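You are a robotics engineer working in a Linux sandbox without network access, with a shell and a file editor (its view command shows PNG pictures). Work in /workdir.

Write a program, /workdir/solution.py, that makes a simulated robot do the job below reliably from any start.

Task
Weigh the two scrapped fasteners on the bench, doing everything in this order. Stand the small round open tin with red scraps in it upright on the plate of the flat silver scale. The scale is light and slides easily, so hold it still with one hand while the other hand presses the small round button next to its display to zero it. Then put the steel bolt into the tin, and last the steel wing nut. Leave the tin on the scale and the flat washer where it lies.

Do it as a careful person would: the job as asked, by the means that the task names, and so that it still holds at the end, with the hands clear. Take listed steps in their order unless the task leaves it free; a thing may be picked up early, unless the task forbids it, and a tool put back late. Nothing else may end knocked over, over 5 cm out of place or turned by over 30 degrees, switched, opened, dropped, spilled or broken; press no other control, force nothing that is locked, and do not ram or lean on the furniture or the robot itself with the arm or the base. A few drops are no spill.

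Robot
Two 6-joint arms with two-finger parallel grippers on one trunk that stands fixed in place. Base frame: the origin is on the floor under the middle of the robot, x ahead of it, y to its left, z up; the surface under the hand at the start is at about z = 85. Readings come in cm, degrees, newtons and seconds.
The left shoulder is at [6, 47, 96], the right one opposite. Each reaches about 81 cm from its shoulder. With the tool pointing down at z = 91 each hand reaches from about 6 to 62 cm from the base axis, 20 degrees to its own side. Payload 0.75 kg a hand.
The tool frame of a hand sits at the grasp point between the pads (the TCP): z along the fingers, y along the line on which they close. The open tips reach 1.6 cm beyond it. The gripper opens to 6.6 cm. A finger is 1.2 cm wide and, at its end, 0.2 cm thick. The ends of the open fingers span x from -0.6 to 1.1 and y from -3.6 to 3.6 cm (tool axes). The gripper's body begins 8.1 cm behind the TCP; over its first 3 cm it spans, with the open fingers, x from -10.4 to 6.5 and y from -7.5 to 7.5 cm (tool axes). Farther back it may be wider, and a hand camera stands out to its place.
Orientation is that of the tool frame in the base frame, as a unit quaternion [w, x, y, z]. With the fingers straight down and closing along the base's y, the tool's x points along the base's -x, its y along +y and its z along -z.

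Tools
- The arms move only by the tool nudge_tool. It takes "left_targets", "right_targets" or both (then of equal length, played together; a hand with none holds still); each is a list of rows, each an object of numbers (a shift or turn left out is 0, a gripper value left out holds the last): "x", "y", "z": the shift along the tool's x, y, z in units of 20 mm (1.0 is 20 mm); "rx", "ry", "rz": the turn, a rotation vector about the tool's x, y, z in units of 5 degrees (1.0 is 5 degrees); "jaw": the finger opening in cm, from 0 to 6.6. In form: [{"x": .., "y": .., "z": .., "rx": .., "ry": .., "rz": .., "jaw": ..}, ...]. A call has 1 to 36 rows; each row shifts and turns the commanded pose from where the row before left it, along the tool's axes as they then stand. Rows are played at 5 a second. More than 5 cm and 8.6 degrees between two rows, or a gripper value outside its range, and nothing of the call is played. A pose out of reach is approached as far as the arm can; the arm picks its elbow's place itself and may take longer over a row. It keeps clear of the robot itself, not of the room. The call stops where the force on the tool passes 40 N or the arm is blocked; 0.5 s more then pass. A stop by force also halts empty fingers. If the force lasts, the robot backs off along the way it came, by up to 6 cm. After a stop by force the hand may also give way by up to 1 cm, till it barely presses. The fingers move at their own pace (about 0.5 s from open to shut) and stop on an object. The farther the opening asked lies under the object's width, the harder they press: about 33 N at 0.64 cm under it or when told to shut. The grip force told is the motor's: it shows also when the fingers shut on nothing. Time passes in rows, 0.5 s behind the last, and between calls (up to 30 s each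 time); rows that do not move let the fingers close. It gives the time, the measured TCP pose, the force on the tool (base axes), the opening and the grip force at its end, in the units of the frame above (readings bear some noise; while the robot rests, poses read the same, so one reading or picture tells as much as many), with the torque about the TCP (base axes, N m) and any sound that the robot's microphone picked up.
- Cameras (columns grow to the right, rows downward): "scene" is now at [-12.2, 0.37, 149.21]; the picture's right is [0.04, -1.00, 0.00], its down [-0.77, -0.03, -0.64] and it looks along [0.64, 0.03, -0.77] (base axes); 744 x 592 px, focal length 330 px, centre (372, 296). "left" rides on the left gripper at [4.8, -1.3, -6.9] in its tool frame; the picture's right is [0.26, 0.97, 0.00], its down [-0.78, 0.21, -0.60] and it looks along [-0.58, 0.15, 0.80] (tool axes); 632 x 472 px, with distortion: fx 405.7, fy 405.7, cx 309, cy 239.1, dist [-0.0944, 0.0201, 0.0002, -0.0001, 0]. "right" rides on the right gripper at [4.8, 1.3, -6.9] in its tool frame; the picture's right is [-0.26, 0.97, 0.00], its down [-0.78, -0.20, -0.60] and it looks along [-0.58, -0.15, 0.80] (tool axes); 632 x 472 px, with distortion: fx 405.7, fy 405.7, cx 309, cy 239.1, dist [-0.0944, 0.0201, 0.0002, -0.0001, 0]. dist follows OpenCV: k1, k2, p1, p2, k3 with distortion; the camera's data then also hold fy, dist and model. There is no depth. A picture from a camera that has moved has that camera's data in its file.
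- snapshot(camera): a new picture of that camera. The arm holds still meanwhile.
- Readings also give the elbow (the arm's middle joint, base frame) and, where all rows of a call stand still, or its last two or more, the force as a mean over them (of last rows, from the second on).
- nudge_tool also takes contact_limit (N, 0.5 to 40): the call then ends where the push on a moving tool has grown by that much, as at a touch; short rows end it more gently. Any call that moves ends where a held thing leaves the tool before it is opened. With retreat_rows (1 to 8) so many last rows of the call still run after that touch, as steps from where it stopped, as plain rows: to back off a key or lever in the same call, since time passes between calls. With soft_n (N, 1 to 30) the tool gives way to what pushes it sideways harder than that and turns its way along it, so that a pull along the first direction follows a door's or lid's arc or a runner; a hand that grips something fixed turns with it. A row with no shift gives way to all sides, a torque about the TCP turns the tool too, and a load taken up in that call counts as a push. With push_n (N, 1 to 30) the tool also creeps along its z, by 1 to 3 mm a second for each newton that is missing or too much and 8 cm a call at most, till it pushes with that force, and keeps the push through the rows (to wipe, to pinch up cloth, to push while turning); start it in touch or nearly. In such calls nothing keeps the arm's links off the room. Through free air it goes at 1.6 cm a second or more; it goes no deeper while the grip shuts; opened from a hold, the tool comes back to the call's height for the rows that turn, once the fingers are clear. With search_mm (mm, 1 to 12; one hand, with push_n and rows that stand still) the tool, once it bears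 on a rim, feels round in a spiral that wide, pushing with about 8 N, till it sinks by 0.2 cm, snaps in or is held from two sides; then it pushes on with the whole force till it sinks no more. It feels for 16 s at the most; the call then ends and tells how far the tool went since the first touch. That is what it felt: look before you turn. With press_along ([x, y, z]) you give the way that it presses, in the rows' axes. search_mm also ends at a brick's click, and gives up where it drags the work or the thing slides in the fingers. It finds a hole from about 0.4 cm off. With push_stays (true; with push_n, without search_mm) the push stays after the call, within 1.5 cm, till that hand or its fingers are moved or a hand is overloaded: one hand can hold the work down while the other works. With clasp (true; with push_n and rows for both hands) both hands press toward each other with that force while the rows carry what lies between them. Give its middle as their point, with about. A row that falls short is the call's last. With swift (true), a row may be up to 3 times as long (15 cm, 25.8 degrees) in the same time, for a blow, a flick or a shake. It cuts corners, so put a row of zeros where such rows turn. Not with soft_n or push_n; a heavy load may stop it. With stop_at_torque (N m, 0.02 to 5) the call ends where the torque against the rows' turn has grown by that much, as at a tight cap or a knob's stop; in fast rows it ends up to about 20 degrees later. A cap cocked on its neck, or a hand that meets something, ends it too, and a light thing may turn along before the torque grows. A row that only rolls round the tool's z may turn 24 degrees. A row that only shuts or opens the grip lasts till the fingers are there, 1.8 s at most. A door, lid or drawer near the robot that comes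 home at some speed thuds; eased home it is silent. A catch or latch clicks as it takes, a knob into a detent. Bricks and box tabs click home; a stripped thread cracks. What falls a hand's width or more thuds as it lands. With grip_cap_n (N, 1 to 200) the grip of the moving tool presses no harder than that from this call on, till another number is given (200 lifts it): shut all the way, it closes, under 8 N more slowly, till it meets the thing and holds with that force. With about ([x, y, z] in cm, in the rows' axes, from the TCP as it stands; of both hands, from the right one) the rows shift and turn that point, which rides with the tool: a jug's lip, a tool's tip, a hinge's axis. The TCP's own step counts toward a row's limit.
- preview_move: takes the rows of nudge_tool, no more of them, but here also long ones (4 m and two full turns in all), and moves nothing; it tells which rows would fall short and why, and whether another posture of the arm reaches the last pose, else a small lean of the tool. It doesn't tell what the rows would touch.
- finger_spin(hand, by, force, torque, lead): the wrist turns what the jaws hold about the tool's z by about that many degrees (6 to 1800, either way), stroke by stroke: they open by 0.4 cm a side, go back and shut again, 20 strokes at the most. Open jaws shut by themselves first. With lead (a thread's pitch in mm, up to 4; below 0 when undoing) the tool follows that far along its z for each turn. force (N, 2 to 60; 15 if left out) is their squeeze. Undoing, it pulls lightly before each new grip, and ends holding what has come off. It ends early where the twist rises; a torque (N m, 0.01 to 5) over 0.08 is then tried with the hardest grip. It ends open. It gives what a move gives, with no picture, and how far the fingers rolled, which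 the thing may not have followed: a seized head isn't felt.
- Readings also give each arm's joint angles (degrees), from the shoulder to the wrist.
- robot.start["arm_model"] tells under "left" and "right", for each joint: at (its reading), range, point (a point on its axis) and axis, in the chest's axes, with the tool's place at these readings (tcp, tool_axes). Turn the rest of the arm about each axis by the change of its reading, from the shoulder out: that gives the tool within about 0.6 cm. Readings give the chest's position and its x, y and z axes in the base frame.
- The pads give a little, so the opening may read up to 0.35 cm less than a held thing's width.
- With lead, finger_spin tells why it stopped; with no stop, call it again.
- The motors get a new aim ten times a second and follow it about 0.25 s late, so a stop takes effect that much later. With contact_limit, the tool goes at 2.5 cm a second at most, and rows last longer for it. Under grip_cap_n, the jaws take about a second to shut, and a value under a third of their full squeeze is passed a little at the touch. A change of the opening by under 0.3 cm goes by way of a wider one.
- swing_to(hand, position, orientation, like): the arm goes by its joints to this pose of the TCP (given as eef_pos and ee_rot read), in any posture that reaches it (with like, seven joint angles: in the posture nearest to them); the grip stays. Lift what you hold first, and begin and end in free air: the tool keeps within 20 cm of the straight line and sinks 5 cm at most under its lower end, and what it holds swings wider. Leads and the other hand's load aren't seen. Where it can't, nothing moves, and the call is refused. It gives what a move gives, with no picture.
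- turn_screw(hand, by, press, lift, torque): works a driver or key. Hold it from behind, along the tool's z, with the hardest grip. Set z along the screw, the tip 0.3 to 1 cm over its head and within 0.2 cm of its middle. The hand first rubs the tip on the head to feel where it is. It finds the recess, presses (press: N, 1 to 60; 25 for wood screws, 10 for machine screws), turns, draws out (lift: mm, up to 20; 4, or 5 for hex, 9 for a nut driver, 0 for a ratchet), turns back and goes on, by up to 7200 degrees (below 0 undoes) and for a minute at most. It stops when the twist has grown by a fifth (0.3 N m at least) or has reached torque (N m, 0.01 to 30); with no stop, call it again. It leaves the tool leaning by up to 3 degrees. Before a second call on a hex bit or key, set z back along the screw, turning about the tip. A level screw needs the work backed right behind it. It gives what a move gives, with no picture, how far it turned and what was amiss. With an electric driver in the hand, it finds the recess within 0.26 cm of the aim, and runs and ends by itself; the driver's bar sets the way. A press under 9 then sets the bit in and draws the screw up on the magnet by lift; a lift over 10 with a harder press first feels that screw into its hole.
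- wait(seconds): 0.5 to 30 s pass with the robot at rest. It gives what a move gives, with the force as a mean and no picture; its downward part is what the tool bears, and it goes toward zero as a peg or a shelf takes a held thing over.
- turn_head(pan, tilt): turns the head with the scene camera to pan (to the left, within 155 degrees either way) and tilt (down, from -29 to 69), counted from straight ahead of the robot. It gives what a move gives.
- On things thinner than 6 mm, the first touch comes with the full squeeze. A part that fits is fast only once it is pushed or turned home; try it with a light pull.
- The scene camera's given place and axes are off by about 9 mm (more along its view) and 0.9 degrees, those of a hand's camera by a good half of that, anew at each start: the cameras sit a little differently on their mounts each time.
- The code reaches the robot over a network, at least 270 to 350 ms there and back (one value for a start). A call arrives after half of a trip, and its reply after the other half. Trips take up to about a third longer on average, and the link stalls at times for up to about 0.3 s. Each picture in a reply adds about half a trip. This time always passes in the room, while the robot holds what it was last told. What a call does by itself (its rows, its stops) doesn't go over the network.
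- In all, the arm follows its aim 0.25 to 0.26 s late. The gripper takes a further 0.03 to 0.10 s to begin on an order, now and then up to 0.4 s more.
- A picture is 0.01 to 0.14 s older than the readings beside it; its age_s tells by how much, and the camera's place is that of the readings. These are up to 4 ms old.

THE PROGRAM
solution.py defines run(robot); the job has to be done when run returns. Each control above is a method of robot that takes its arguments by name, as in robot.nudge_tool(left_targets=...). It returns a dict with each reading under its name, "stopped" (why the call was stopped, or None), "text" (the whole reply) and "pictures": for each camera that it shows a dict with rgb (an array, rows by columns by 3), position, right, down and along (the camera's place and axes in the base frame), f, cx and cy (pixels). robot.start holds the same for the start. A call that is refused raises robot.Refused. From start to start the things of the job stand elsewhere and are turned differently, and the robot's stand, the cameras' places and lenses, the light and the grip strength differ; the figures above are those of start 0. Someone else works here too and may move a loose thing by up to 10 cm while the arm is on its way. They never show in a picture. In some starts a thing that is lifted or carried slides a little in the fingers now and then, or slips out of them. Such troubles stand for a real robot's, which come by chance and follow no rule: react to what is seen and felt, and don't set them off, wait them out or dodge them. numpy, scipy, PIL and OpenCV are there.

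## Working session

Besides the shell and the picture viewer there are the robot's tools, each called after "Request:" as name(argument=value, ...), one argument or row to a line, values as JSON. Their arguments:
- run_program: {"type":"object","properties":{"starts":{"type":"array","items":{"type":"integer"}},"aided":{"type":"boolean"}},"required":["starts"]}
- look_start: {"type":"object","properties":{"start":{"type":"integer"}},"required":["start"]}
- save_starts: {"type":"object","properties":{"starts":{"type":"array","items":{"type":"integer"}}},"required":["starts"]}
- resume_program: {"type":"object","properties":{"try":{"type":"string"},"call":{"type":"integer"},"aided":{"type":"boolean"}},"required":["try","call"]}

Start 0 reads:
time_s: 0.0
left_eef_pos: [28.1, 7.33, 110.57]
left_ee_rot: [-0.004, 0.001, 1.0, 0.006]
left_contact_force: [-1.1, -0.1, 0.1]
left_moment: [-0.03, -0.01, -0.03]
left_finger_gap: 6.6
left_grasp_force: 0.0
left_joint angles: [60.9, 22.8, 0.0, 49.3, 0.0, 108.7, 60.7]
left_elbow: [14.3, 32.0, 121.3]
right_eef_pos: [25.85, -13.19, 110.61]
right_ee_rot: [-0.003, 0.0, 1.0, -0.004]
right_contact_force: [0.1, -0.7, -0.1]
right_moment: [-0.02, 0.0, -0.02]
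right_finger_gap: 6.6
right_grasp_force: 0.0
right_joint angles: [59.6, 7.8, 0.0, 71.3, 0.0, 101.6, 59.5]
right_elbow: [11.0, -38.38, 124.89]
chest position: [-0.01, 0.01, 95.99]
chest axes: [[1.0, -0.0002, 0.0], [0.0002, 1.0, 0.0], [0.0, 0.0, 1.0]]
head pan, tilt: [2.5, 50.2]
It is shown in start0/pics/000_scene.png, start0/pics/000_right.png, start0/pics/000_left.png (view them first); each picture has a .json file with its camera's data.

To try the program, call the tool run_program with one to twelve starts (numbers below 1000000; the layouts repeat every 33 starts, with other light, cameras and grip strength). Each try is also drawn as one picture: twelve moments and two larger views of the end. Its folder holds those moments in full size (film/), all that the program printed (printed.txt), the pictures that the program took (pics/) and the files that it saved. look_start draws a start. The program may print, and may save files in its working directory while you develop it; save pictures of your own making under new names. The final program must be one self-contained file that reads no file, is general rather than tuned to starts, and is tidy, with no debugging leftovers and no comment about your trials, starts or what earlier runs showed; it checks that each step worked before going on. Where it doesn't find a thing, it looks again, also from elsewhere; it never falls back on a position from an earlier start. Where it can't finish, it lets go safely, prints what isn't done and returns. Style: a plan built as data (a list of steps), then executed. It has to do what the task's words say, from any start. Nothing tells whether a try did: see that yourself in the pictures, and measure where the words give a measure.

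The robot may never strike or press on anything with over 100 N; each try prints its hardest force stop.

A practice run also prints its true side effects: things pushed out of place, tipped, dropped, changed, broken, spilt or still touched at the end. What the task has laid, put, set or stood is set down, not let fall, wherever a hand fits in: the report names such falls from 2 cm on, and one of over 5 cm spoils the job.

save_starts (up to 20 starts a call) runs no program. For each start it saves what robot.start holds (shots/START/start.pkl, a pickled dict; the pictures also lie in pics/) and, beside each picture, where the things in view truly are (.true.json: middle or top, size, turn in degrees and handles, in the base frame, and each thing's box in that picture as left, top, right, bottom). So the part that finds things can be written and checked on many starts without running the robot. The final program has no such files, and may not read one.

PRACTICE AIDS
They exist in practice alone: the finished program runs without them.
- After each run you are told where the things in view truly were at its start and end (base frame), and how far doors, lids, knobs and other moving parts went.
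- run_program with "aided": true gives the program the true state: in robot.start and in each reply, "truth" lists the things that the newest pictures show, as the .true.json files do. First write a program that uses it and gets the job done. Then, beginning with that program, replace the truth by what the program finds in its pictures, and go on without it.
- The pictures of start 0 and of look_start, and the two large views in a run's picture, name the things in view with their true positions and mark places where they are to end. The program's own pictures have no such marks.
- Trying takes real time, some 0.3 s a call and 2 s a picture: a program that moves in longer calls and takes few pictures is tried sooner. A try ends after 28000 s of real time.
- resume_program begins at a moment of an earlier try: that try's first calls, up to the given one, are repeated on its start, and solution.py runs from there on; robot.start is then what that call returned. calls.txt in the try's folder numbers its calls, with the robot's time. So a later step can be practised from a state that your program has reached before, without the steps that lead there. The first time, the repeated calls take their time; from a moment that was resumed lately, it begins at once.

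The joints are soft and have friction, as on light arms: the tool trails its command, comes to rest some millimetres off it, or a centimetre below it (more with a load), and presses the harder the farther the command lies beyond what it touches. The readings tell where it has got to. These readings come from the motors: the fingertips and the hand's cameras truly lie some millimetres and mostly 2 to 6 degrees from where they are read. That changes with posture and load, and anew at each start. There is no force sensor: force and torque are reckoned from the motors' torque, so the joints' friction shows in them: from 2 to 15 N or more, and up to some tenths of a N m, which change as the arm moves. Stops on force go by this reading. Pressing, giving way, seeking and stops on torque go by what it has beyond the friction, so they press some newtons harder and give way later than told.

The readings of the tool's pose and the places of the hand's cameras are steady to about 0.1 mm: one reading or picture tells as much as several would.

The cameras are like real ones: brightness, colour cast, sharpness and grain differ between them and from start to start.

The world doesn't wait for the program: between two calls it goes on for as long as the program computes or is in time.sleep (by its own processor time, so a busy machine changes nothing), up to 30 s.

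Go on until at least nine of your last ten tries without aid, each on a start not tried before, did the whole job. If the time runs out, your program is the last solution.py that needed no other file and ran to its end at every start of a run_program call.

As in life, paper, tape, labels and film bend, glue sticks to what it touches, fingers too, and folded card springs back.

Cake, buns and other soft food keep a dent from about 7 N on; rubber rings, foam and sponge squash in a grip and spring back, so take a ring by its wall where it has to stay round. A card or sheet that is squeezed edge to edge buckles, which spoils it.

```bash
cd /workdir; ls -laR . | head -50; cat start0/pics/*.json; nproc; free -g; python3 -c "import cv2, scipy, numpy; print(cv2.__version__, scipy.__version__, numpy.__version__)"; pip list 2>/dev/null
```

```text
.:
total 16
drwxr-xr-x  4 agent agent 4096 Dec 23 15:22 .
drwxr-xr-x 22 root  root  4096 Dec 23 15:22 ..
drwxr-xr-x  2 agent agent 4096 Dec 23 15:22 pics
drwxr-xr-x  3 agent agent 4096 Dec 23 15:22 start0

./pics:
total 8
drwxr-xr-x 2 agent agent 4096 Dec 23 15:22 .
drwxr-xr-x 4 agent agent 4096 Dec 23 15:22 ..

./start0:
total 12
drwxr-xr-x 3 agent agent 4096 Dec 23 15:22 .
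drwxr-xr-x 4 agent agent 4096 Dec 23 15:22 ..
drwxr-xr-x 2 agent agent 4096 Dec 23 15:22 pics

./start0/pics:
total 1216
drwxr-xr-x 2 agent agent   4096 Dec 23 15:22 .
drwxr-xr-x 3 agent agent   4096 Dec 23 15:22 ..
-rw-r--r-- 1 agent agent    271 Jan  1  1970 000_left.json
-rw-r--r-- 1 agent agent 305700 Jan  1  1970 000_left.png
-rw-r--r-- 1 agent agent    274 Jan  1  1970 000_right.json
-rw-r--r-- 1 agent agent 316111 Jan  1  1970 000_right.png
-rw-r--r-- 1 agent agent    195 Jan  1  1970 000_scene.json
-rw-r--r-- 1 agent agent 597814 Jan  1  1970 000_scene.png
{"position": [23.29, 6.1, 117.5], "right": [-0.2538, 0.9672, 0.0128], "down": [0.7794, 0.1966, 0.5949], "along": [0.5728, 0.161, -0.8037], "f": 405.7, "cx": 309.0, "cy": 239.1, "fy": 405.7, "dist": [-0.0944, 0.0201, 0.0002, -0.0001, 0], "model": "radial", "age_s": 0.031}{"position": [21.06, -11.83, 117.63], "right": [0.2557, 0.9667, -0.01], "down": [0.7782, -0.1996, 0.5955], "along": [0.5737, -0.16, -0.8033], "f": 405.7, "cx": 309.0, "cy": 239.1, "fy": 405.7, "dist": [-0.0944, 0.0201, 0.0002, -0.0001, 0], "model": "radial", "age_s": 0.045}{"position": [-12.2, 0.37, 149.21], "right": [0.0429, -0.9991, 0.0], "down": [-0.7671, -0.0329, -0.6407], "along": [0.6401, 0.0275, -0.7678], "f": 330.3, "cx": 372.0, "cy": 296.0, "age_s": 0.051}2
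               total        used        free      shared  buff/cache   available
Mem:               3           0           3           0           0           3
Swap:              0           0           0
4.12.0 1.16.1 2.3.5
```

View /workdir/start0/pics/000_scene.png

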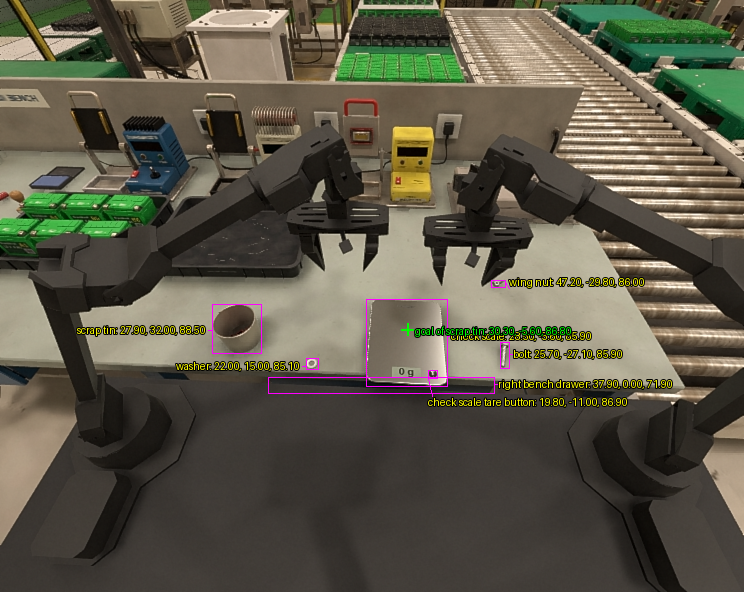

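View /workdir/start0/pics/000_right.png

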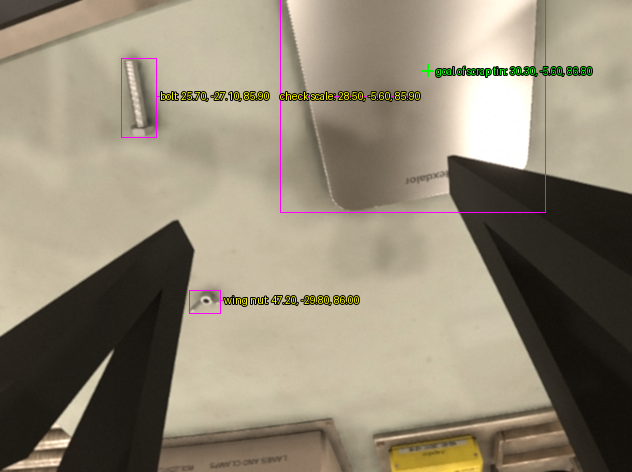

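View /workdir/start0/pics/000_left.png

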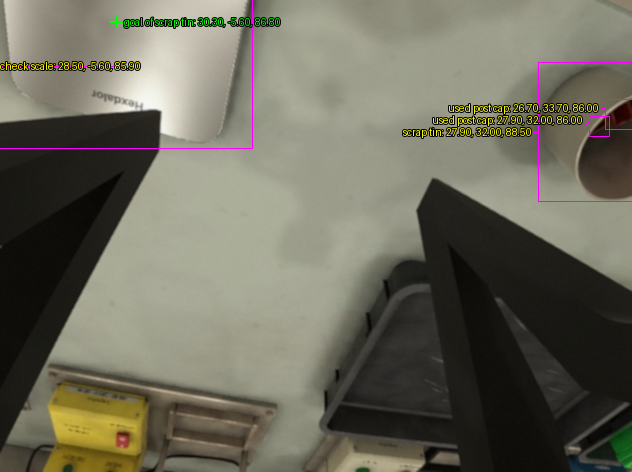

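Request:
save_starts(
  starts=[0,1,2,3,4,5,6,7,8,9,10,11,12,13,14,15,16,17,18,19],
)

```text
shots/0: start.pkl, pics/000_scene.true.json, pics/000_right.true.json, pics/000_left.true.json
shots/1: start.pkl, pics/000_scene.true.json, pics/000_right.true.json, pics/000_left.true.json
shots/2: start.pkl, pics/000_scene.true.json, pics/000_right.true.json, pics/000_left.true.json
shots/3: start.pkl, pics/000_scene.true.json, pics/000_right.true.json, pics/000_left.true.json
shots/4: start.pkl, pics/000_scene.true.json, pics/000_right.true.json, pics/000_left.true.json
shots/5: start.pkl, pics/000_scene.true.json, pics/000_right.true.json, pics/000_left.true.json
shots/6: start.pkl, pics/000_scene.true.json, pics/000_right.true.json, pics/000_left.true.json
shots/7: start.pkl, pics/000_scene.true.json, pics/000_right.true.json, pics/000_left.true.json
shots/8: start.pkl, pics/000_scene.true.json, pics/000_right.true.json, pics/000_left.true.json
shots/9: start.pkl, pics/000_scene.true.json, pics/000_right.true.json, pics/000_left.true.json
shots/10: start.pkl, pics/000_scene.true.json, pics/000_right.true.json, pics/000_left.true.json
shots/11: start.pkl, pics/000_scene.true.json, pics/000_right.true.json, pics/000_left.true.json
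shots/12: start.pkl, pics/000_scene.true.json, pics/000_right.true.json, pics/000_left.true.json
shots/13: start.pkl, pics/000_scene.true.json, pics/000_right.true.json, pics/000_left.true.json
shots/14: start.pkl, pics/000_scene.true.json, pics/000_right.true.json, pics/000_left.true.json
shots/15: start.pkl, pics/000_scene.true.json, pics/000_right.true.json, pics/000_left.true.json
shots/16: start.pkl, pics/000_scene.true.json, pics/000_right.true.json, pics/000_left.true.json
shots/17: start.pkl, pics/000_scene.true.json, pics/000_right.true.json, pics/000_left.true.json
shots/18: start.pkl, pics/000_scene.true.json, pics/000_right.true.json, pics/000_left.true.json
shots/19: start.pkl, pics/000_scene.true.json, pics/000_right.true.json, pics/000_left.true.json
```

```bash
cd /workdir; ls -R shots/0; cat shots/0/pics/000_scene.true.json; echo; python3 -c "
import pickle
s=pickle.load(open('shots/0/start.pkl','rb'))
for k,v in s.items():
    if k=='pictures':
        for c,p in v.items(): print(c,{a:(b if a!='rgb' else b.shape) for a,b in p.items()})
    else: print(k,repr(v))
"
```

```text
shots/0:
pics
start.pkl

shots/0/pics:
000_left.json
000_left.png
000_left.true.json
000_right.json
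000_right.png
000_right.true.json
000_scene.json
000_scene.png
000_scene.true.json
{"time_s": 0.0, "things": [{"name": "scrap tin", "centre": [27.9, 32.0, 88.5], "size": [9.0, 8.8, 7.0], "yaw": -127.0, "tilt": 0, "foot_top_z": [85.0, 92.0], "box": [212, 304, 261, 353]}, {"name": "check scale pan", "top": [30.3, -5.6, 86.8], "size": [14.6, 14.0], "yaw": -91.0}, {"name": "check scale", "centre": [28.5, -5.6, 85.9], "size": [17.0, 22.0, 1.8], "yaw": -91.0, "tilt": 0, "foot_top_z": [85.0, 86.8], "box": [366, 299, 447, 386]}, {"name": "check scale tare button", "centre": [19.8, -11.0, 86.9], "handles": [[19.8, -11.0, 87.1]], "moves": "slides", "axis": [0.0, 0.0, -1.0], "now": -0.0, "shut_open": [0.0, 0.2], "box": [428, 370, 437, 378]}, {"name": "bolt", "centre": [25.7, -27.1, 85.9], "size": [5.8, 2.0, 1.7], "yaw": 165.0, "tilt": 0, "foot_top_z": [85.0, 86.7], "box": [500, 342, 509, 368]}, {"name": "wing nut", "centre": [47.2, -29.8, 86.0], "size": [3.8, 1.2, 1.9], "yaw": 98.0, "tilt": 0, "foot_top_z": [85.0, 86.9], "box": [491, 280, 505, 287]}, {"name": "washer", "centre": [22.0, 15.0, 85.1], "size": [2.4, 2.4, 0.3], "yaw": -90.0, "tilt": 0, "foot_top_z": [85.0, 85.3], "box": [306, 358, 318, 369]}, {"name": "used post cap", "centre": [27.9, 32.0, 86.0], "size": [2.2, 1.6, 1.2], "yaw": -127.0, "tilt": 0, "foot_top_z": [85.4, 86.6]}, {"name": "used post cap", "centre": [26.7, 33.7, 86.0], "size": [2.2, 1.6, 1.2], "yaw": -127.0, "tilt": 0, "foot_top_z": [85.4, 86.6]}, {"name": "right bench drawer", "centre": [37.9, 0.0, 71.9], "handles": [[17.2, 0.0, 74.0]], "moves": "slides", "axis": [-1.0, 0.0, 0.0], "now": 0.0, "shut_open": [0.0, 38.0], "box": [268, 377, 494, 393]}]}
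stopped None
text 'time_s: 0.0\nleft_eef_pos: [28.1, 7.33, 110.57]\nleft_ee_rot: [-0.004, 0.001, 1.0, 0.006]\nleft_contact_force: [-1.1, -0.1, 0.1]\nleft_moment: [-0.03, -0.01, -0.03]\nleft_finger_gap: 6.6\nleft_grasp_force: 0.0\nleft_joint angles: [60.9, 22.8, 0.0, 49.3, 0.0, 108.7, 60.7]\nleft_elbow: [14.3, 32.0, 121.3]\nright_eef_pos: [25.85, -13.19, 110.61]\nright_ee_rot: [-0.003, 0.0, 1.0, -0.004]\nright_contact_force: [0.1, -0.7, -0.1]\nright_moment: [-0.02, 0.0, -0.02]\nright_finger_gap: 6.6\nright_grasp_force: 0.0\nright_joint angles: [59.6, 7.8, 0.0, 71.3, 0.0, 101.6, 59.5]\nright_elbow: [11.0, -38.38, 124.89]\nchest position: [-0.01, 0.01, 95.99]\nchest axes: [[1.0, -0.0002, 0.0], [0.0002, 1.0, 0.0], [0.0, 0.0, 1.0]]\nhead pan, tilt: [2.5, 50.2]'
time_s 0.0
left_eef_pos [28.1, 7.33, 110.57]
left_ee_rot [-0.004, 0.001, 1.0, 0.006]
left_contact_force [-1.1, -0.1, 0.1]
left_moment [-0.03, -0.01, -0.03]
left_finger_gap 6.6
left_grasp_force 0.0
left_joint angles [60.9, 22.8, 0.0, 49.3, 0.0, 108.7, 60.7]
left_elbow [14.3, 32.0, 121.3]
right_eef_pos [25.85, -13.19, 110.61]
right_ee_rot [-0.003, 0.0, 1.0, -0.004]
right_contact_force [0.1, -0.7, -0.1]
right_moment [-0.02, 0.0, -0.02]
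right_finger_gap 6.6
right_grasp_force 0.0
right_joint angles [59.6, 7.8, 0.0, 71.3, 0.0, 101.6, 59.5]
right_elbow [11.0, -38.38, 124.89]
chest position [-0.01, 0.01, 95.99]
chest axes [[1.0, -0.0002, 0.0], [0.0002, 1.0, 0.0], [0.0, 0.0, 1.0]]
head pan, tilt [2.5, 50.2]
scene {'position': array([-12.2 ,   0.37, 149.21]), 'right': array([ 0.0429, -0.9991,  0.    ]), 'down': array([-0.7671, -0.0329, -0.6407]), 'along': array([ 0.6401,  0.0275, -0.7678]), 'f': 330.3, 'cx': 372.0, 'cy': 296.0, 'age_s': 0.051, 'rgb': (592, 744, 3)}
right {'position': array([ 21.06, -11.83, 117.63]), 'right': array([ 0.2557,  0.9667, -0.01  ]), 'down': array([ 0.7782, -0.1996,  0.5955]), 'along': array([ 0.5737, -0.16  , -0.8033]), 'f': 405.7, 'cx': 309.0, 'cy': 239.1, 'fy': 405.7, 'dist': array([-0.0944,  0.0201,  0.0002, -0.0001,  0.    ]), 'model': 'radial', 'age_s': 0.045, 'rgb': (472, 632, 3)}
left {'position': array([ 23.29,   6.1 , 117.5 ]), 'right': array([-0.2538,  0.9672,  0.0128]), 'down': array([0.7794, 0.1966, 0.5949]), 'along': array([ 0.5728,  0.161 , -0.8037]), 'f': 405.7, 'cx': 309.0, 'cy': 239.1, 'fy': 405.7, 'dist': array([-0.0944,  0.0201,  0.0002, -0.0001,  0.    ]), 'model': 'radial', 'age_s': 0.031, 'rgb': (472, 632, 3)}
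arm_model {'left': {'at': [60.89, 22.82, 0.0, 49.28, 0.01, 108.7, 60.73], 'range': [[-175.0, 175.0], [-104.0, 70.0], [0.0, 0.0], [2.0, 178.0], [-175.0, 175.0], [-105.0, 126.0], [-175.0, 175.0]], 'point': [[6.0, 47.0, -4.81], [6.0, 47.0, 0.0], [6.0, 47.0, 0.0], [14.33, 32.04, 25.34], [23.59, 15.41, 31.49], [28.22, 7.09, 34.56], [28.15, 7.22, 24.09]], 'axis': [[0.0, 0.0, -1.0], [0.8737, 0.4865, 0.0], [0.0, 0.0, 0.0], [0.8737, 0.4865, 0.0], [-0.4629, 0.8314, -0.3073], [0.8737, 0.4864, -0.0002], [0.007, -0.0121, 0.9999]], 'slides': [False, False, False, False, False, False, False], 'tcp': [28.09, 7.34, 14.59], 'tool_axes': [[-1.0, 0.002, 0.0062], [0.0021, 0.9999, 0.0121], [-0.0062, 0.0121, -0.9999]]}, 'right': {'at': [59.61, 7.82, 0.0, 71.26, -0.01, 101.55, 59.53], 'range': [[-175.0, 175.0], [-104.0, 70.0], [0.0, 0.0], [2.0, 178.0], [-175.0, 175.0], [-105.0, 126.0], [-175.0, 175.0]], 'point': [[6.0, -47.0, -4.8], [6.0, -47.0, 0.0], [6.0, -47.0, 0.0], [11.05, -38.39, 28.91], [20.98, -21.45, 32.7], [25.95, -12.98, 34.6], [25.89, -13.08, 24.12]], 'axis': [[0.0, 0.0, 1.0], [-0.8626, 0.5059, 0.0], [0.0, 0.0, 0.0], [-0.8626, 0.5059, 0.0], [0.4968, 0.8469, 0.1895], [-0.8626, 0.5059, -0.0001], [-0.0055, -0.0095, -0.9999]], 'slides': [False, False, False, False, False, False, False], 'tcp': [25.85, -13.17, 14.62], 'tool_axes': [[-1.0, -0.0005, 0.0047], [-0.0005, 1.0, -0.0095], [-0.0047, -0.0095, -0.9999]]}}
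```

Request:
save_starts(
  starts=[20,21,22,23,24,25,26,27,28,29,30,31,32],
)

```text
shots/20: start.pkl, pics/000_scene.true.json, pics/000_right.true.json, pics/000_left.true.json
shots/21: start.pkl, pics/000_scene.true.json, pics/000_right.true.json, pics/000_left.true.json
shots/22: start.pkl, pics/000_scene.true.json, pics/000_right.true.json, pics/000_left.true.json
shots/23: start.pkl, pics/000_scene.true.json, pics/000_right.true.json, pics/000_left.true.json
shots/24: start.pkl, pics/000_scene.true.json, pics/000_right.true.json, pics/000_left.true.json
shots/25: start.pkl, pics/000_scene.true.json, pics/000_right.true.json, pics/000_left.true.json
shots/26: start.pkl, pics/000_scene.true.json, pics/000_right.true.json, pics/000_left.true.json
shots/27: start.pkl, pics/000_scene.true.json, pics/000_right.true.json, pics/000_left.true.json
shots/28: start.pkl, pics/000_scene.true.json, pics/000_right.true.json, pics/000_left.true.json
shots/29: start.pkl, pics/000_scene.true.json, pics/000_right.true.json, pics/000_left.true.json
shots/30: start.pkl, pics/000_scene.true.json, pics/000_right.true.json, pics/000_left.true.json
shots/31: start.pkl, pics/000_scene.true.json, pics/000_right.true.json, pics/000_left.true.json
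shots/32: start.pkl, pics/000_scene.true.json, pics/000_right.true.json, pics/000_left.true.json
```

```bash
cd /workdir; cat > summ.py <<'E'
import json,pickle,sys,os
for i in sorted(int(x) for x in os.listdir('shots')):
    s=pickle.load(open(f'shots/{i}/start.pkl','rb'))
    T={}
    for c in ['scene','left','right']:
        for t in json.load(open(f'shots/{i}/pics/000_{c}.true.json'))['things']:
            T.setdefault(t['name'],t)
    print(i,s['left_eef_pos'],s['right_eef_pos'],s['chest position'],s['head pan, tilt'],s['pictures']['scene']['position'],s['pictures']['scene']['f'],s['pictures']['left']['f'])
    for n,t in T.items():
        if n in('used post cap','right bench drawer'):continue
        print('    ',n,t.get('centre',t.get('top')),t.get('size'),t.get('yaw'),t.get('tilt'))
E
python3 summ.py
```

```text
0 [28.1, 7.33, 110.57] [25.85, -13.19, 110.61] [-0.01, 0.01, 95.99] [2.5, 50.2] [-12.2    0.37 149.21] 330.3 405.7
     scrap tin [27.9, 32.0, 88.5] [9.0, 8.8, 7.0] -127.0 0
     check scale pan [30.3, -5.6, 86.8] [14.6, 14.0] -91.0 None
     check scale [28.5, -5.6, 85.9] [17.0, 22.0, 1.8] -91.0 0
     check scale tare button [19.8, -11.0, 86.9] None None None
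     bolt [25.7, -27.1, 85.9] [5.8, 2.0, 1.7] 165.0 0
     wing nut [47.2, -29.8, 86.0] [3.8, 1.2, 1.9] 98.0 0
     washer [22.0, 15.0, 85.1] [2.4, 2.4, 0.3] -90.0 0
1 [28.86, 3.62, 110.54] [30.82, -17.51, 110.67] [0.01, -0.02, 96.01] [0.6, 46.1] [-1.1770e+01  9.0000e-02  1.4983e+02] 314.2 405.7
     scrap tin [38.5, 21.7, 88.5] [9.0, 8.8, 7.0] 152.0 0
     check scale pan [53.0, -7.8, 86.8] [14.6, 14.0] -114.0 None
     check scale [51.4, -7.1, 85.9] [17.0, 22.0, 1.8] -114.0 0
     check scale tare button [41.3, -8.6, 86.9] None None None
     bolt [43.0, -34.7, 85.9] [5.8, 2.0, 1.7] 7.0 0
     wing nut [41.0, -44.2, 86.0] [3.8, 1.2, 1.9] 140.0 0
     washer [27.0, 5.6, 85.1] [2.4, 2.4, 0.3] -90.0 0
2 [26.2, 12.45, 110.71] [26.02, -12.89, 110.61] [-0.0, -0.0, 96.0] [7.3, 51.0] [-12.36   1.07 149.09] 370.6 405.7
     scrap tin [27.7, 28.8, 88.5] [9.0, 8.8, 7.0] -35.0 0
     check scale pan [39.1, -2.5, 86.8] [14.6, 14.0] -82.0 None
     check scale [37.3, -2.8, 85.9] [17.0, 22.0, 1.8] -82.0 0
     check scale tare button [29.6, -9.5, 86.9] None None None
     bolt [35.0, -30.4, 85.9] [5.8, 2.0, 1.7] 96.0 0
     wing nut [33.7, -22.2, 86.0] [3.8, 1.2, 1.9] 53.0 0
     washer [27.0, 12.4, 85.1] [2.4, 2.4, 0.3] -90.0 0
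3 [28.06, 7.55, 112.7] [26.68, -11.57, 110.6] [-0.0, 0.0, 96.01] [1.9, 48.9] [-12.06   0.29 149.4 ] 294.7 405.7
     scrap tin [37.6, 21.0, 88.5] [9.0, 8.8, 7.0] 90.0 0
     check scale pan [45.4, -2.0, 86.8] [14.6, 14.0] -96.0 None
     check scale [43.6, -1.8, 85.9] [17.0, 22.0, 1.8] -96.0 0
     check scale tare button [34.5, -6.4, 86.9] None None None
     bolt [30.0, -32.3, 85.9] [5.8, 2.0, 1.7] -146.0 0
     wing nut [43.6, -17.8, 86.0] [3.8, 1.2, 1.9] -60.0 0
     washer [32.0, 14.6, 85.1] [2.4, 2.4, 0.3] -90.0 0
4 [26.79, 23.26, 116.37] [28.52, -5.55, 110.49] [-0.0, -0.0, 96.01] [2.7, 51.6] [-12.37   0.39 149.  ] 292.9 405.7
     scrap tin [38.4, 36.2, 88.5] [9.0, 8.8, 7.0] 108.0 0
     check scale pan [37.9, 14.5, 86.8] [14.6, 14.0] -82.0 None
     check scale [36.1, 14.2, 85.9] [17.0, 22.0, 1.8] -82.0 0
     check scale tare button [28.4, 7.5, 86.9] None None None
     bolt [36.4, -22.1, 85.9] [5.8, 2.0, 1.7] -82.0 0
     wing nut [35.7, -14.7, 86.0] [3.8, 1.2, 1.9] 42.0 0
     washer [27.0, 31.3, 85.1] [2.4, 2.4, 0.3] -90.0 0
5 [29.3, 19.97, 110.71] [28.48, -5.68, 110.55] [0.0, -0.0, 96.0] [6.6, 47.6] [-11.98   1.01 149.6 ] 359.6 405.7
     scrap tin [34.0, 42.4, 88.5] [9.0, 8.8, 7.0] 85.0 0
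     check scale pan [47.5, 6.2, 86.8] [14.6, 14.0] -62.0 None
     check scale [45.9, 5.3, 85.9] [17.0, 22.0, 1.8] -62.0 0
     check scale tare button [41.0, -3.6, 86.9] None None None
     bolt [28.6, -21.5, 85.9] [5.8, 2.0, 1.7] 115.0 0
     wing nut [40.5, -18.4, 86.0] [3.8, 1.2, 1.9] -131.0 0
     washer [27.0, 28.1, 85.1] [2.4, 2.4, 0.3] -90.0 0
6 [28.24, 6.7, 110.55] [30.14, -18.54, 113.41] [0.01, -0.0, 95.99] [-8.8, 39.5] [-11.29  -1.45 150.89] 383.0 405.7
     scrap tin [41.2, 19.7, 88.5] [9.0, 8.8, 7.0] 125.0 0
     check scale pan [55.0, -9.2, 86.8] [14.6, 14.0] -98.0 None
     check scale [53.2, -8.9, 85.9] [17.0, 22.0, 1.8] -98.0 0
     check scale tare button [43.9, -13.1, 86.9] None None None
     bolt [29.5, -33.6, 85.9] [5.8, 2.0, 1.7] -147.0 0
     wing nut [41.7, -25.9, 86.0] [3.8, 1.2, 1.9] -164.0 0
     washer [27.0, 7.7, 85.1] [2.4, 2.4, 0.3] -90.0 0
7 [30.78, 17.48, 110.72] [28.22, -6.65, 110.53] [0.01, 0.0, 95.99] [14.0, 52.3] [-12.68   2.   148.89] 319.5 405.7
     scrap tin [32.8, 34.4, 88.5] [9.0, 8.8, 7.0] 105.0 0
     check scale pan [51.2, 4.3, 86.8] [14.6, 14.0] -110.0 None
     check scale [49.5, 4.9, 85.9] [17.0, 22.0, 1.8] -110.0 0
     check scale tare button [39.6, 2.6, 86.9] None None None
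     bolt [33.9, -19.4, 85.9] [5.8, 2.0, 1.7] 165.0 0
     wing nut [44.3, -25.6, 86.0] [3.8, 1.2, 1.9] -36.0 0
     washer [27.0, 23.3, 85.1] [2.4, 2.4, 0.3] -90.0 0
8 [27.16, 10.23, 110.66] [27.26, -9.92, 110.64] [-0.0, -0.01, 96.0] [5.3, 50.7] [-12.29   0.78 149.12] 330.0 405.7
     scrap tin [28.8, 31.1, 88.5] [9.0, 8.8, 7.0] 160.0 0
     check scale pan [33.7, 2.7, 86.8] [14.6, 14.0] -58.0 None
     check scale [32.2, 1.8, 85.9] [17.0, 22.0, 1.8] -58.0 0
     check scale tare button [27.8, -7.4, 86.9] None None None
     bolt [29.9, -30.9, 85.9] [5.8, 2.0, 1.7] 30.0 0
     wing nut [49.8, -21.5, 86.0] [3.8, 1.2, 1.9] 50.0 0
     washer [21.3, 20.0, 85.1] [2.4, 2.4, 0.3] -90.0 0
9 [27.84, 8.11, 110.6] [30.49, -17.99, 110.71] [-0.0, -0.02, 96.0] [2.2, 54.7] [-12.72   0.31 148.56] 348.2 405.7
     scrap tin [33.8, 24.3, 88.5] [9.0, 8.8, 7.0] 143.0 0
     check scale pan [40.6, -3.9, 86.8] [14.6, 14.0] -95.0 None
     check scale [38.8, -3.7, 85.9] [17.0, 22.0, 1.8] -95.0 0
     check scale tare button [29.8, -8.4, 86.9] None None None
     bolt [42.6, -37.5, 85.9] [5.8, 2.0, 1.7] 44.0 0
     wing nut [47.7, -22.3, 86.0] [3.8, 1.2, 1.9] -144.0 0
     washer [27.0, 11.0, 85.1] [2.4, 2.4, 0.3] -90.0 0
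10 [28.02, 7.61, 110.55] [33.37, -25.25, 110.74] [-0.01, -0.0, 96.0] [-1.2, 54.2] [-12.66  -0.16 148.63] 361.7 405.7
     scrap tin [29.4, 21.3, 88.5] [9.0, 8.8, 7.0] -39.0 0
     check scale pan [36.7, -5.1, 86.8] [14.6, 14.0] -75.0 None
     check scale [35.0, -5.6, 85.9] [17.0, 22.0, 1.8] -75.0 0
     check scale tare button [28.1, -13.2, 86.9] None None None
     bolt [33.1, -35.1, 85.9] [5.8, 2.0, 1.7] -168.0 0
     wing nut [48.5, -20.0, 86.0] [3.8, 1.2, 1.9] -138.0 0
     washer [27.0, 12.1, 85.1] [2.4, 2.4, 0.3] -90.0 0
11 [32.99, 47.28, 115.74] [30.03, -47.01, 115.85] [0.0, -0.01, 96.01] [17.8, 57.2] [-13.4    2.34 148.21] 362.8 405.7
     scrap tin [33.4, 56.5, 88.5] [9.0, 8.8, 7.0] 75.0 0
     check scale pan [36.1, 17.5, 86.8] [14.6, 14.0] -96.0 None
     check scale [34.3, 17.7, 85.9] [17.0, 22.0, 1.8] -96.0 0
     check scale tare button [25.1, 13.2, 86.9] None None None
     bolt [44.0, -9.4, 85.9] [5.8, 2.0, 1.7] -32.0 0
     wing nut [56.1, 3.5, 86.0] [3.8, 1.2, 1.9] 130.0 0
     washer [27.0, 37.0, 85.1] [2.4, 2.4, 0.3] -90.0 0
     dark tray [61.5, 53.0, 87.5] [41.6, 31.0, 5.0] -88.0 0
12 [32.21, 26.73, 110.71] [30.04, -46.96, 115.83] [-0.0, 0.0, 96.01] [16.8, 43.5] [-11.92   2.66 150.24] 308.8 405.7
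     scrap tin [36.7, 41.6, 88.5] [9.0, 8.8, 7.0] -8.0 0
     check scale pan [55.2, 12.7, 86.8] [14.6, 14.0] -88.0 None
     check scale [53.4, 12.6, 85.9] [17.0, 22.0, 1.8] -88.0 0
     check scale tare button [45.0, 6.8, 86.9] None None None
     bolt [26.1, -9.1, 85.9] [5.8, 2.0, 1.7] -73.0 0
     wing nut [36.9, 7.3, 86.0] [3.8, 1.2, 1.9] 143.0 0
     washer [27.0, 35.3, 85.1] [2.4, 2.4, 0.3] -90.0 0
     dark tray [61.5, 48.0, 87.5] [41.6, 31.0, 5.0] -88.0 0
13 [25.98, 13.0, 110.67] [28.49, -5.29, 110.51] [0.0, -0.0, 96.02] [7.3, 57.0] [-13.07   0.98 148.23] 384.6 405.7
     scrap tin [28.4, 37.1, 88.5] [9.0, 8.8, 7.0] 173.0 0
     check scale pan [38.6, 2.3, 86.8] [14.6, 14.0] -80.0 None
     check scale [36.8, 2.0, 85.9] [17.0, 22.0, 1.8] -80.0 0
     check scale tare button [29.3, -4.9, 86.9] None None None
     bolt [22.9, -16.9, 85.9] [5.8, 2.0, 1.7] -30.0 0
     wing nut [50.8, -21.9, 86.0] [3.8, 1.2, 1.9] 14.0 0
     washer [27.0, 20.7, 85.1] [2.4, 2.4, 0.3] -90.0 0
14 [26.22, 12.61, 110.64] [28.23, -6.79, 110.55] [-0.01, 0.0, 95.98] [18.8, 52.0] [-12.84   2.69 148.94] 287.1 405.7
     scrap tin [37.3, 19.5, 88.5] [9.0, 8.8, 7.0] 86.0 0
     check scale pan [44.8, 4.7, 86.8] [14.6, 14.0] -90.0 None
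     check scale [43.0, 4.7, 85.9] [17.0, 22.0, 1.8] -90.0 0
     check scale tare button [34.4, -0.8, 86.9] None None None
     bolt [22.7, -6.5, 85.9] [5.8, 2.0, 1.7] -167.0 0
     wing nut [45.3, -12.4, 86.0] [3.8, 1.2, 1.9] 14.0 0
     washer [27.0, 23.7, 85.1] [2.4, 2.4, 0.3] -90.0 0
15 [27.21, 10.13, 110.63] [26.21, -12.45, 110.61] [0.01, 0.01, 96.0] [-5.6, 55.4] [-12.84  -0.76 148.46] 306.0 405.7
     scrap tin [44.2, 22.2, 88.5] [9.0, 8.8, 7.0] 97.0 0
     check scale pan [53.2, -0.7, 86.8] [14.6, 14.0] -78.0 None
     check scale [51.4, -1.1, 85.9] [17.0, 22.0, 1.8] -78.0 0
     check scale tare button [44.2, -8.3, 86.9] None None None
     bolt [35.2, -31.5, 85.9] [5.8, 2.0, 1.7] -177.0 0
     wing nut [62.9, -15.6, 86.0] [3.8, 1.2, 1.9] 123.0 0
     washer [35.9, 20.0, 85.1] [2.4, 2.4, 0.3] -90.0 0
16 [33.73, 29.17, 110.74] [30.08, -47.07, 115.87] [-0.01, -0.01, 96.0] [25.3, 56.8] [-13.73   3.3  148.27] 303.5 405.7
     scrap tin [35.8, 54.6, 88.5] [9.0, 8.8, 7.0] -45.0 0
     check scale pan [51.8, 7.1, 86.8] [14.6, 14.0] -96.0 None
     check scale [50.0, 7.3, 85.9] [17.0, 22.0, 1.8] -96.0 0
     check scale tare button [40.9, 2.7, 86.9] None None None
     bolt [25.0, 3.1, 85.9] [5.8, 2.0, 1.7] -117.0 0
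     wing nut [40.0, -9.6, 86.0] [3.8, 1.2, 1.9] 119.0 0
     washer [27.0, 35.5, 85.1] [2.4, 2.4, 0.3] -90.0 0
     dark tray [61.5, 53.0, 87.5] [41.6, 31.0, 5.0] -88.0 0
17 [27.97, 7.79, 110.59] [30.59, -17.88, 114.19] [0.0, 0.01, 96.01] [6.2, 54.6] [-12.76   0.87 148.56] 313.6 405.7
     scrap tin [24.3, 23.2, 88.5] [9.0, 8.8, 7.0] -176.0 0
     check scale pan [56.1, 0.3, 86.8] [14.6, 14.0] -98.0 None
     check scale [54.3, 0.6, 85.9] [17.0, 22.0, 1.8] -98.0 0
     check scale tare button [45.0, -3.7, 86.9] None None None
     bolt [27.7, -35.0, 85.9] [5.8, 2.0, 1.7] 61.0 0
     wing nut [38.1, -18.0, 86.0] [3.8, 1.2, 1.9] 7.0 0
     washer [27.0, 11.7, 85.1] [2.4, 2.4, 0.3] -90.0 0
18 [27.3, 9.88, 110.65] [30.82, -17.47, 110.64] [0.0, 0.0, 96.0] [11.6, 58.4] [-13.34   1.52 148.05] 295.0 405.7
     scrap tin [31.0, 31.7, 88.5] [9.0, 8.8, 7.0] -175.0 0
     check scale pan [34.6, -6.2, 86.8] [14.6, 14.0] -84.0 None
     check scale [32.8, -6.4, 85.9] [17.0, 22.0, 1.8] -84.0 0
     check scale tare button [24.8, -12.7, 86.9] None None None
     bolt [35.0, -29.8, 85.9] [5.8, 2.0, 1.7] 99.0 0
     wing nut [41.2, -32.1, 86.0] [3.8, 1.2, 1.9] -31.0 0
     washer [27.0, 17.0, 85.1] [2.4, 2.4, 0.3] -90.0 0
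19 [28.78, 3.83, 110.46] [33.08, -25.64, 110.72] [0.01, -0.02, 95.98] [-6.6, 54.1] [-12.7   -0.94 148.64] 376.0 405.7
     scrap tin [25.5, 16.4, 88.5] [9.0, 8.8, 7.0] -38.0 0
     check scale pan [51.3, -3.5, 86.8] [14.6, 14.0] -71.0 None
     check scale [49.6, -4.1, 85.9] [17.0, 22.0, 1.8] -71.0 0
     check scale tare button [43.2, -12.1, 86.9] None None None
     bolt [46.4, -35.2, 85.9] [5.8, 2.0, 1.7] -158.0 0
     wing nut [35.6, -29.4, 86.0] [3.8, 1.2, 1.9] -177.0 0
     washer [27.0, 8.3, 85.1] [2.4, 2.4, 0.3] -90.0 0
20 [28.81, 30.33, 114.06] [39.68, -46.95, 113.52] [0.01, -0.01, 96.0] [29.0, 50.0] [-13.25   4.14 149.24] 360.7 405.7
     scrap tin [24.8, 53.3, 88.5] [9.0, 8.8, 7.0] -32.0 0
     check scale pan [39.1, 15.2, 86.8] [14.6, 14.0] -102.0 None
     check scale [37.3, 15.6, 85.9] [17.0, 22.0, 1.8] -102.0 0
     check scale tare button [27.7, 12.1, 86.9] None None None
     bolt [41.3, -7.0, 85.9] [5.8, 2.0, 1.7] -172.0 0
     wing nut [50.8, 0.2, 86.0] [3.8, 1.2, 1.9] -141.0 0
     washer [27.0, 37.4, 85.1] [2.4, 2.4, 0.3] -90.0 0
21 [29.58, 19.56, 110.67] [28.46, -5.59, 110.52] [-0.02, -0.0, 96.01] [2.3, 47.7] [-11.94   0.35 149.58] 297.9 405.7
     scrap tin [35.7, 26.1, 88.5] [9.0, 8.8, 7.0] 112.0 0
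     check scale pan [36.2, 8.7, 86.8] [14.6, 14.0] -94.0 None
     check scale [34.4, 8.8, 85.9] [17.0, 22.0, 1.8] -94.0 0
     check scale tare button [25.4, 3.9, 86.9] None None None
     bolt [33.3, -17.5, 85.9] [5.8, 2.0, 1.7] -71.0 0
     wing nut [51.8, -18.4, 86.0] [3.8, 1.2, 1.9] -103.0 0
     washer [27.0, 25.2, 85.1] [2.4, 2.4, 0.3] -90.0 0
22 [27.41, 31.65, 118.95] [30.07, -47.0, 115.84] [-0.0, -0.0, 96.02] [14.4, 60.6] [-13.7    1.79 147.78] 328.0 405.7
     scrap tin [35.9, 45.8, 88.5] [9.0, 8.8, 7.0] 152.0 0
     check scale pan [39.4, 16.4, 86.8] [14.6, 14.0] -65.0 None
     check scale [37.8, 15.6, 85.9] [17.0, 22.0, 1.8] -65.0 0
     check scale tare button [32.4, 6.9, 86.9] None None None
     bolt [22.3, -15.2, 85.9] [5.8, 2.0, 1.7] -150.0 0
     wing nut [35.7, -12.0, 86.0] [3.8, 1.2, 1.9] 63.0 0
     washer [27.0, 34.3, 85.1] [2.4, 2.4, 0.3] -90.0 0
23 [36.4, 38.11, 110.75] [30.06, -47.06, 115.85] [0.01, 0.0, 95.99] [9.4, 50.9] [-12.39   1.38 149.11] 284.3 405.7
     scrap tin [35.7, 35.5, 88.5] [9.0, 8.8, 7.0] 156.0 0
     check scale pan [38.3, 17.9, 86.8] [14.6, 14.0] -78.0 None
     check scale [36.5, 17.5, 85.9] [17.0, 22.0, 1.8] -78.0 0
     check scale tare button [29.3, 10.3, 86.9] None None None
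     bolt [29.6, -11.4, 85.9] [5.8, 2.0, 1.7] -58.0 0
     washer [27.0, 32.7, 85.1] [2.4, 2.4, 0.3] -90.0 0
     dark tray [61.5, 53.0, 87.5] [41.6, 31.0, 5.0] -88.0 0
24 [30.8, 45.99, 115.07] [30.09, -47.03, 115.86] [-0.0, -0.01, 95.99] [27.9, 47.8] [-12.96   4.09 149.56] 289.3 405.7
     scrap tin [30.9, 51.1, 88.5] [9.0, 8.8, 7.0] 118.0 0
     check scale pan [44.8, 15.6, 86.8] [14.6, 14.0] -90.0 None
     check scale [43.0, 15.6, 85.9] [17.0, 22.0, 1.8] -90.0 0
     bolt [30.0, -0.5, 85.9] [5.8, 2.0, 1.7] -112.0 0
     wing nut [40.0, -1.9, 86.0] [3.8, 1.2, 1.9] 38.0 0
     washer [27.0, 34.6, 85.1] [2.4, 2.4, 0.3] -90.0 0
     dark tray [61.5, 48.0, 87.5] [41.6, 31.0, 5.0] -88.0 0
25 [29.36, 19.84, 110.72] [28.37, -6.09, 110.52] [0.0, 0.0, 95.99] [10.9, 55.6] [-12.97   1.49 148.42] 332.4 405.7
     scrap tin [32.2, 34.4, 88.5] [9.0, 8.8, 7.0] -147.0 0
     check scale pan [56.4, 8.6, 86.8] [14.6, 14.0] -67.0 None
     check scale [54.7, 7.9, 85.9] [17.0, 22.0, 1.8] -67.0 0
     check scale tare button [49.0, -0.5, 86.9] None None None
     bolt [27.7, -9.4, 85.9] [5.8, 2.0, 1.7] 116.0 0
     wing nut [42.8, -10.3, 86.0] [3.8, 1.2, 1.9] 179.0 0
     washer [27.0, 21.8, 85.1] [2.4, 2.4, 0.3] -90.0 0
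26 [26.63, 11.58, 110.62] [27.34, -9.68, 110.59] [-0.0, 0.01, 96.01] [-0.7, 48.1] [-1.1980e+01 -1.0000e-01  1.4953e+02] 365.2 405.7
     scrap tin [33.5, 23.1, 88.5] [9.0, 8.8, 7.0] 119.0 0
     check scale pan [49.0, 2.6, 86.8] [14.6, 14.0] -79.0 None
     check scale [47.2, 2.3, 85.9] [17.0, 22.0, 1.8] -79.0 0
     check scale tare button [39.8, -4.7, 86.9] None None None
     bolt [34.6, -31.6, 85.9] [5.8, 2.0, 1.7] 132.0 0
     wing nut [43.8, -11.5, 86.0] [3.8, 1.2, 1.9] -51.0 0
     washer [27.0, 13.9, 85.1] [2.4, 2.4, 0.3] -90.0 0
27 [28.48, 5.46, 110.54] [26.01, -12.86, 110.65] [-0.01, 0.01, 96.0] [8.5, 57.6] [-13.12   1.13 148.09] 341.9 405.7
     scrap tin [30.9, 18.8, 88.5] [9.0, 8.8, 7.0] -62.0 0
     check scale pan [49.8, -7.6, 86.8] [14.6, 14.0] -76.0 None
     check scale [48.1, -8.0, 85.9] [17.0, 22.0, 1.8] -76.0 0
     check scale tare button [41.1, -15.4, 86.9] None None None
     bolt [23.6, -20.8, 85.9] [5.8, 2.0, 1.7] 9.0 0
     wing nut [56.7, -29.5, 86.0] [3.8, 1.2, 1.9] -135.0 0
     washer [27.0, 7.7, 85.1] [2.4, 2.4, 0.3] -90.0 0
28 [28.85, 20.58, 110.71] [28.06, -7.46, 110.61] [0.01, -0.01, 96.0] [0.3, 51.1] [-1.2300e+01  5.0000e-02  1.4907e+02] 304.7 405.7
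     scrap tin [30.1, 34.9, 88.5] [9.0, 8.8, 7.0] -34.0 0
     check scale pan [45.1, 3.5, 86.8] [14.6, 14.0] -109.0 None
     check scale [43.4, 4.1, 85.9] [17.0, 22.0, 1.8] -109.0 0
     check scale tare button [33.5, 1.7, 86.9] None None None
     bolt [37.1, -27.3, 85.9] [5.8, 2.0, 1.7] 60.0 0
     wing nut [57.5, -16.8, 86.0] [3.8, 1.2, 1.9] 109.0 0
     washer [32.0, 23.9, 85.1] [2.4, 2.4, 0.3] -90.0 0
29 [27.49, 9.18, 110.63] [26.12, -12.61, 110.65] [-0.0, -0.02, 96.0] [-7.9, 60.5] [-13.53  -0.99 147.78] 280.0 405.7
     scrap tin [28.6, 24.2, 88.5] [9.0, 8.8, 7.0] -81.0 0
     check scale pan [47.8, 1.0, 86.8] [14.6, 14.0] -73.0 None
     check scale [46.1, 0.5, 85.9] [17.0, 22.0, 1.8] -73.0 0
     check scale tare button [39.4, -7.2, 86.9] None None None
     bolt [34.6, -28.1, 85.9] [5.8, 2.0, 1.7] 158.0 0
     wing nut [54.8, -24.0, 86.0] [3.8, 1.2, 1.9] -88.0 0
     washer [27.0, 16.8, 85.1] [2.4, 2.4, 0.3] -90.0 0
30 [32.23, 26.71, 110.71] [30.07, -47.02, 115.81] [0.03, -0.0, 96.01] [10.4, 49.3] [-12.24   1.54 149.34] 286.0 405.7
     scrap tin [42.5, 47.8, 88.5] [9.0, 8.8, 7.0] 177.0 0
     check scale pan [47.4, 15.0, 86.8] [14.6, 14.0] -78.0 None
     check scale [45.6, 14.6, 85.9] [17.0, 22.0, 1.8] -78.0 0
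     check scale tare button [38.4, 7.4, 86.9] None None None
     bolt [45.9, -20.3, 85.9] [5.8, 2.0, 1.7] -25.0 0
     wing nut [53.5, -14.0, 86.0] [3.8, 1.2, 1.9] 115.0 0
     washer [32.0, 31.9, 85.1] [2.4, 2.4, 0.3] -90.0 0
31 [28.54, 5.32, 110.52] [33.04, -25.7, 110.72] [-0.0, 0.01, 96.01] [-2.3, 50.5] [-12.24  -0.34 149.15] 317.6 405.7
     scrap tin [32.4, 23.7, 88.5] [9.0, 8.8, 7.0] 122.0 0
     check scale pan [50.8, -6.0, 86.8] [14.6, 14.0] -76.0 None
     check scale [49.1, -6.4, 85.9] [17.0, 22.0, 1.8] -76.0 0
     check scale tare button [42.1, -13.9, 86.9] None None None
     bolt [28.4, -41.4, 85.9] [5.8, 2.0, 1.7] 34.0 0
     wing nut [49.2, -36.3, 86.0] [3.8, 1.2, 1.9] -115.0 0
     washer [27.0, 5.1, 85.1] [2.4, 2.4, 0.3] -90.0 0
32 [28.35, 6.41, 110.6] [29.43, -19.76, 114.57] [-0.0, -0.01, 95.99] [1.3, 55.2] [-12.78   0.18 148.49] 343.4 405.7
     scrap tin [27.3, 23.6, 88.5] [9.0, 8.8, 7.0] -103.0 0
     check scale pan [37.6, -9.7, 86.8] [14.6, 14.0] -56.0 None
     check scale [36.1, -10.7, 85.9] [17.0, 22.0, 1.8] -56.0 0
     check scale tare button [32.0, -20.1, 86.9] None None None
     bolt [32.1, -34.3, 85.9] [5.8, 2.0, 1.7] 169.0 0
     wing nut [45.5, -38.0, 86.0] [3.8, 1.2, 1.9] -45.0 0
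     washer [27.0, 7.9, 85.1] [2.4, 2.4, 0.3] -90.0 0
```

```bash
cd /workdir; mkdir -p dev; cat > dev/mont.py <<'E'
import sys,cv2,numpy as np
def mont(files,out,cols,scale=1.0,labels=None):
    ims=[cv2.imread(f) if isinstance(f,str) else f for f in files]
    ims=[cv2.resize(i,None,fx=scale,fy=scale,interpolation=cv2.INTER_AREA if scale<1 else cv2.INTER_CUBIC) for i in ims]
    h=max(i.shape[0] for i in ims);w=max(i.shape[1] for i in ims)
    rows=(len(ims)+cols-1)//cols
    M=np.zeros((rows*h,cols*w,3),np.uint8)
    for k,i in enumerate(ims):
        r,c=divmod(k,cols);M[r*h:r*h+i.shape[0],c*w:c*w+i.shape[1]]=i
        if labels: cv2.putText(M,str(labels[k]),(c*w+4,r*h+16),0,0.55,(0,255,255),2)
    cv2.imwrite(out,M)
if __name__=='__main__':
    mont(sys.argv[4:],sys.argv[1],int(sys.argv[2]),float(sys.argv[3]),[f.split('/')[-1][:-4] for f in sys.argv[4:]])
E
python3 -c "
import sys;sys.path.insert(0,'dev')
from mont import mont
L=[1,4,6,11,14,16]
mont([f'shots/{i}/pics/000_scene.png' for i in L],'dev/a.png',3,0.9,L)
L=[20,22,23,24,29,30]
mont([f'shots/{i}/pics/000_scene.png' for i in L],'dev/b.png',3,0.9,L)
"
```

```text
(no output)
```

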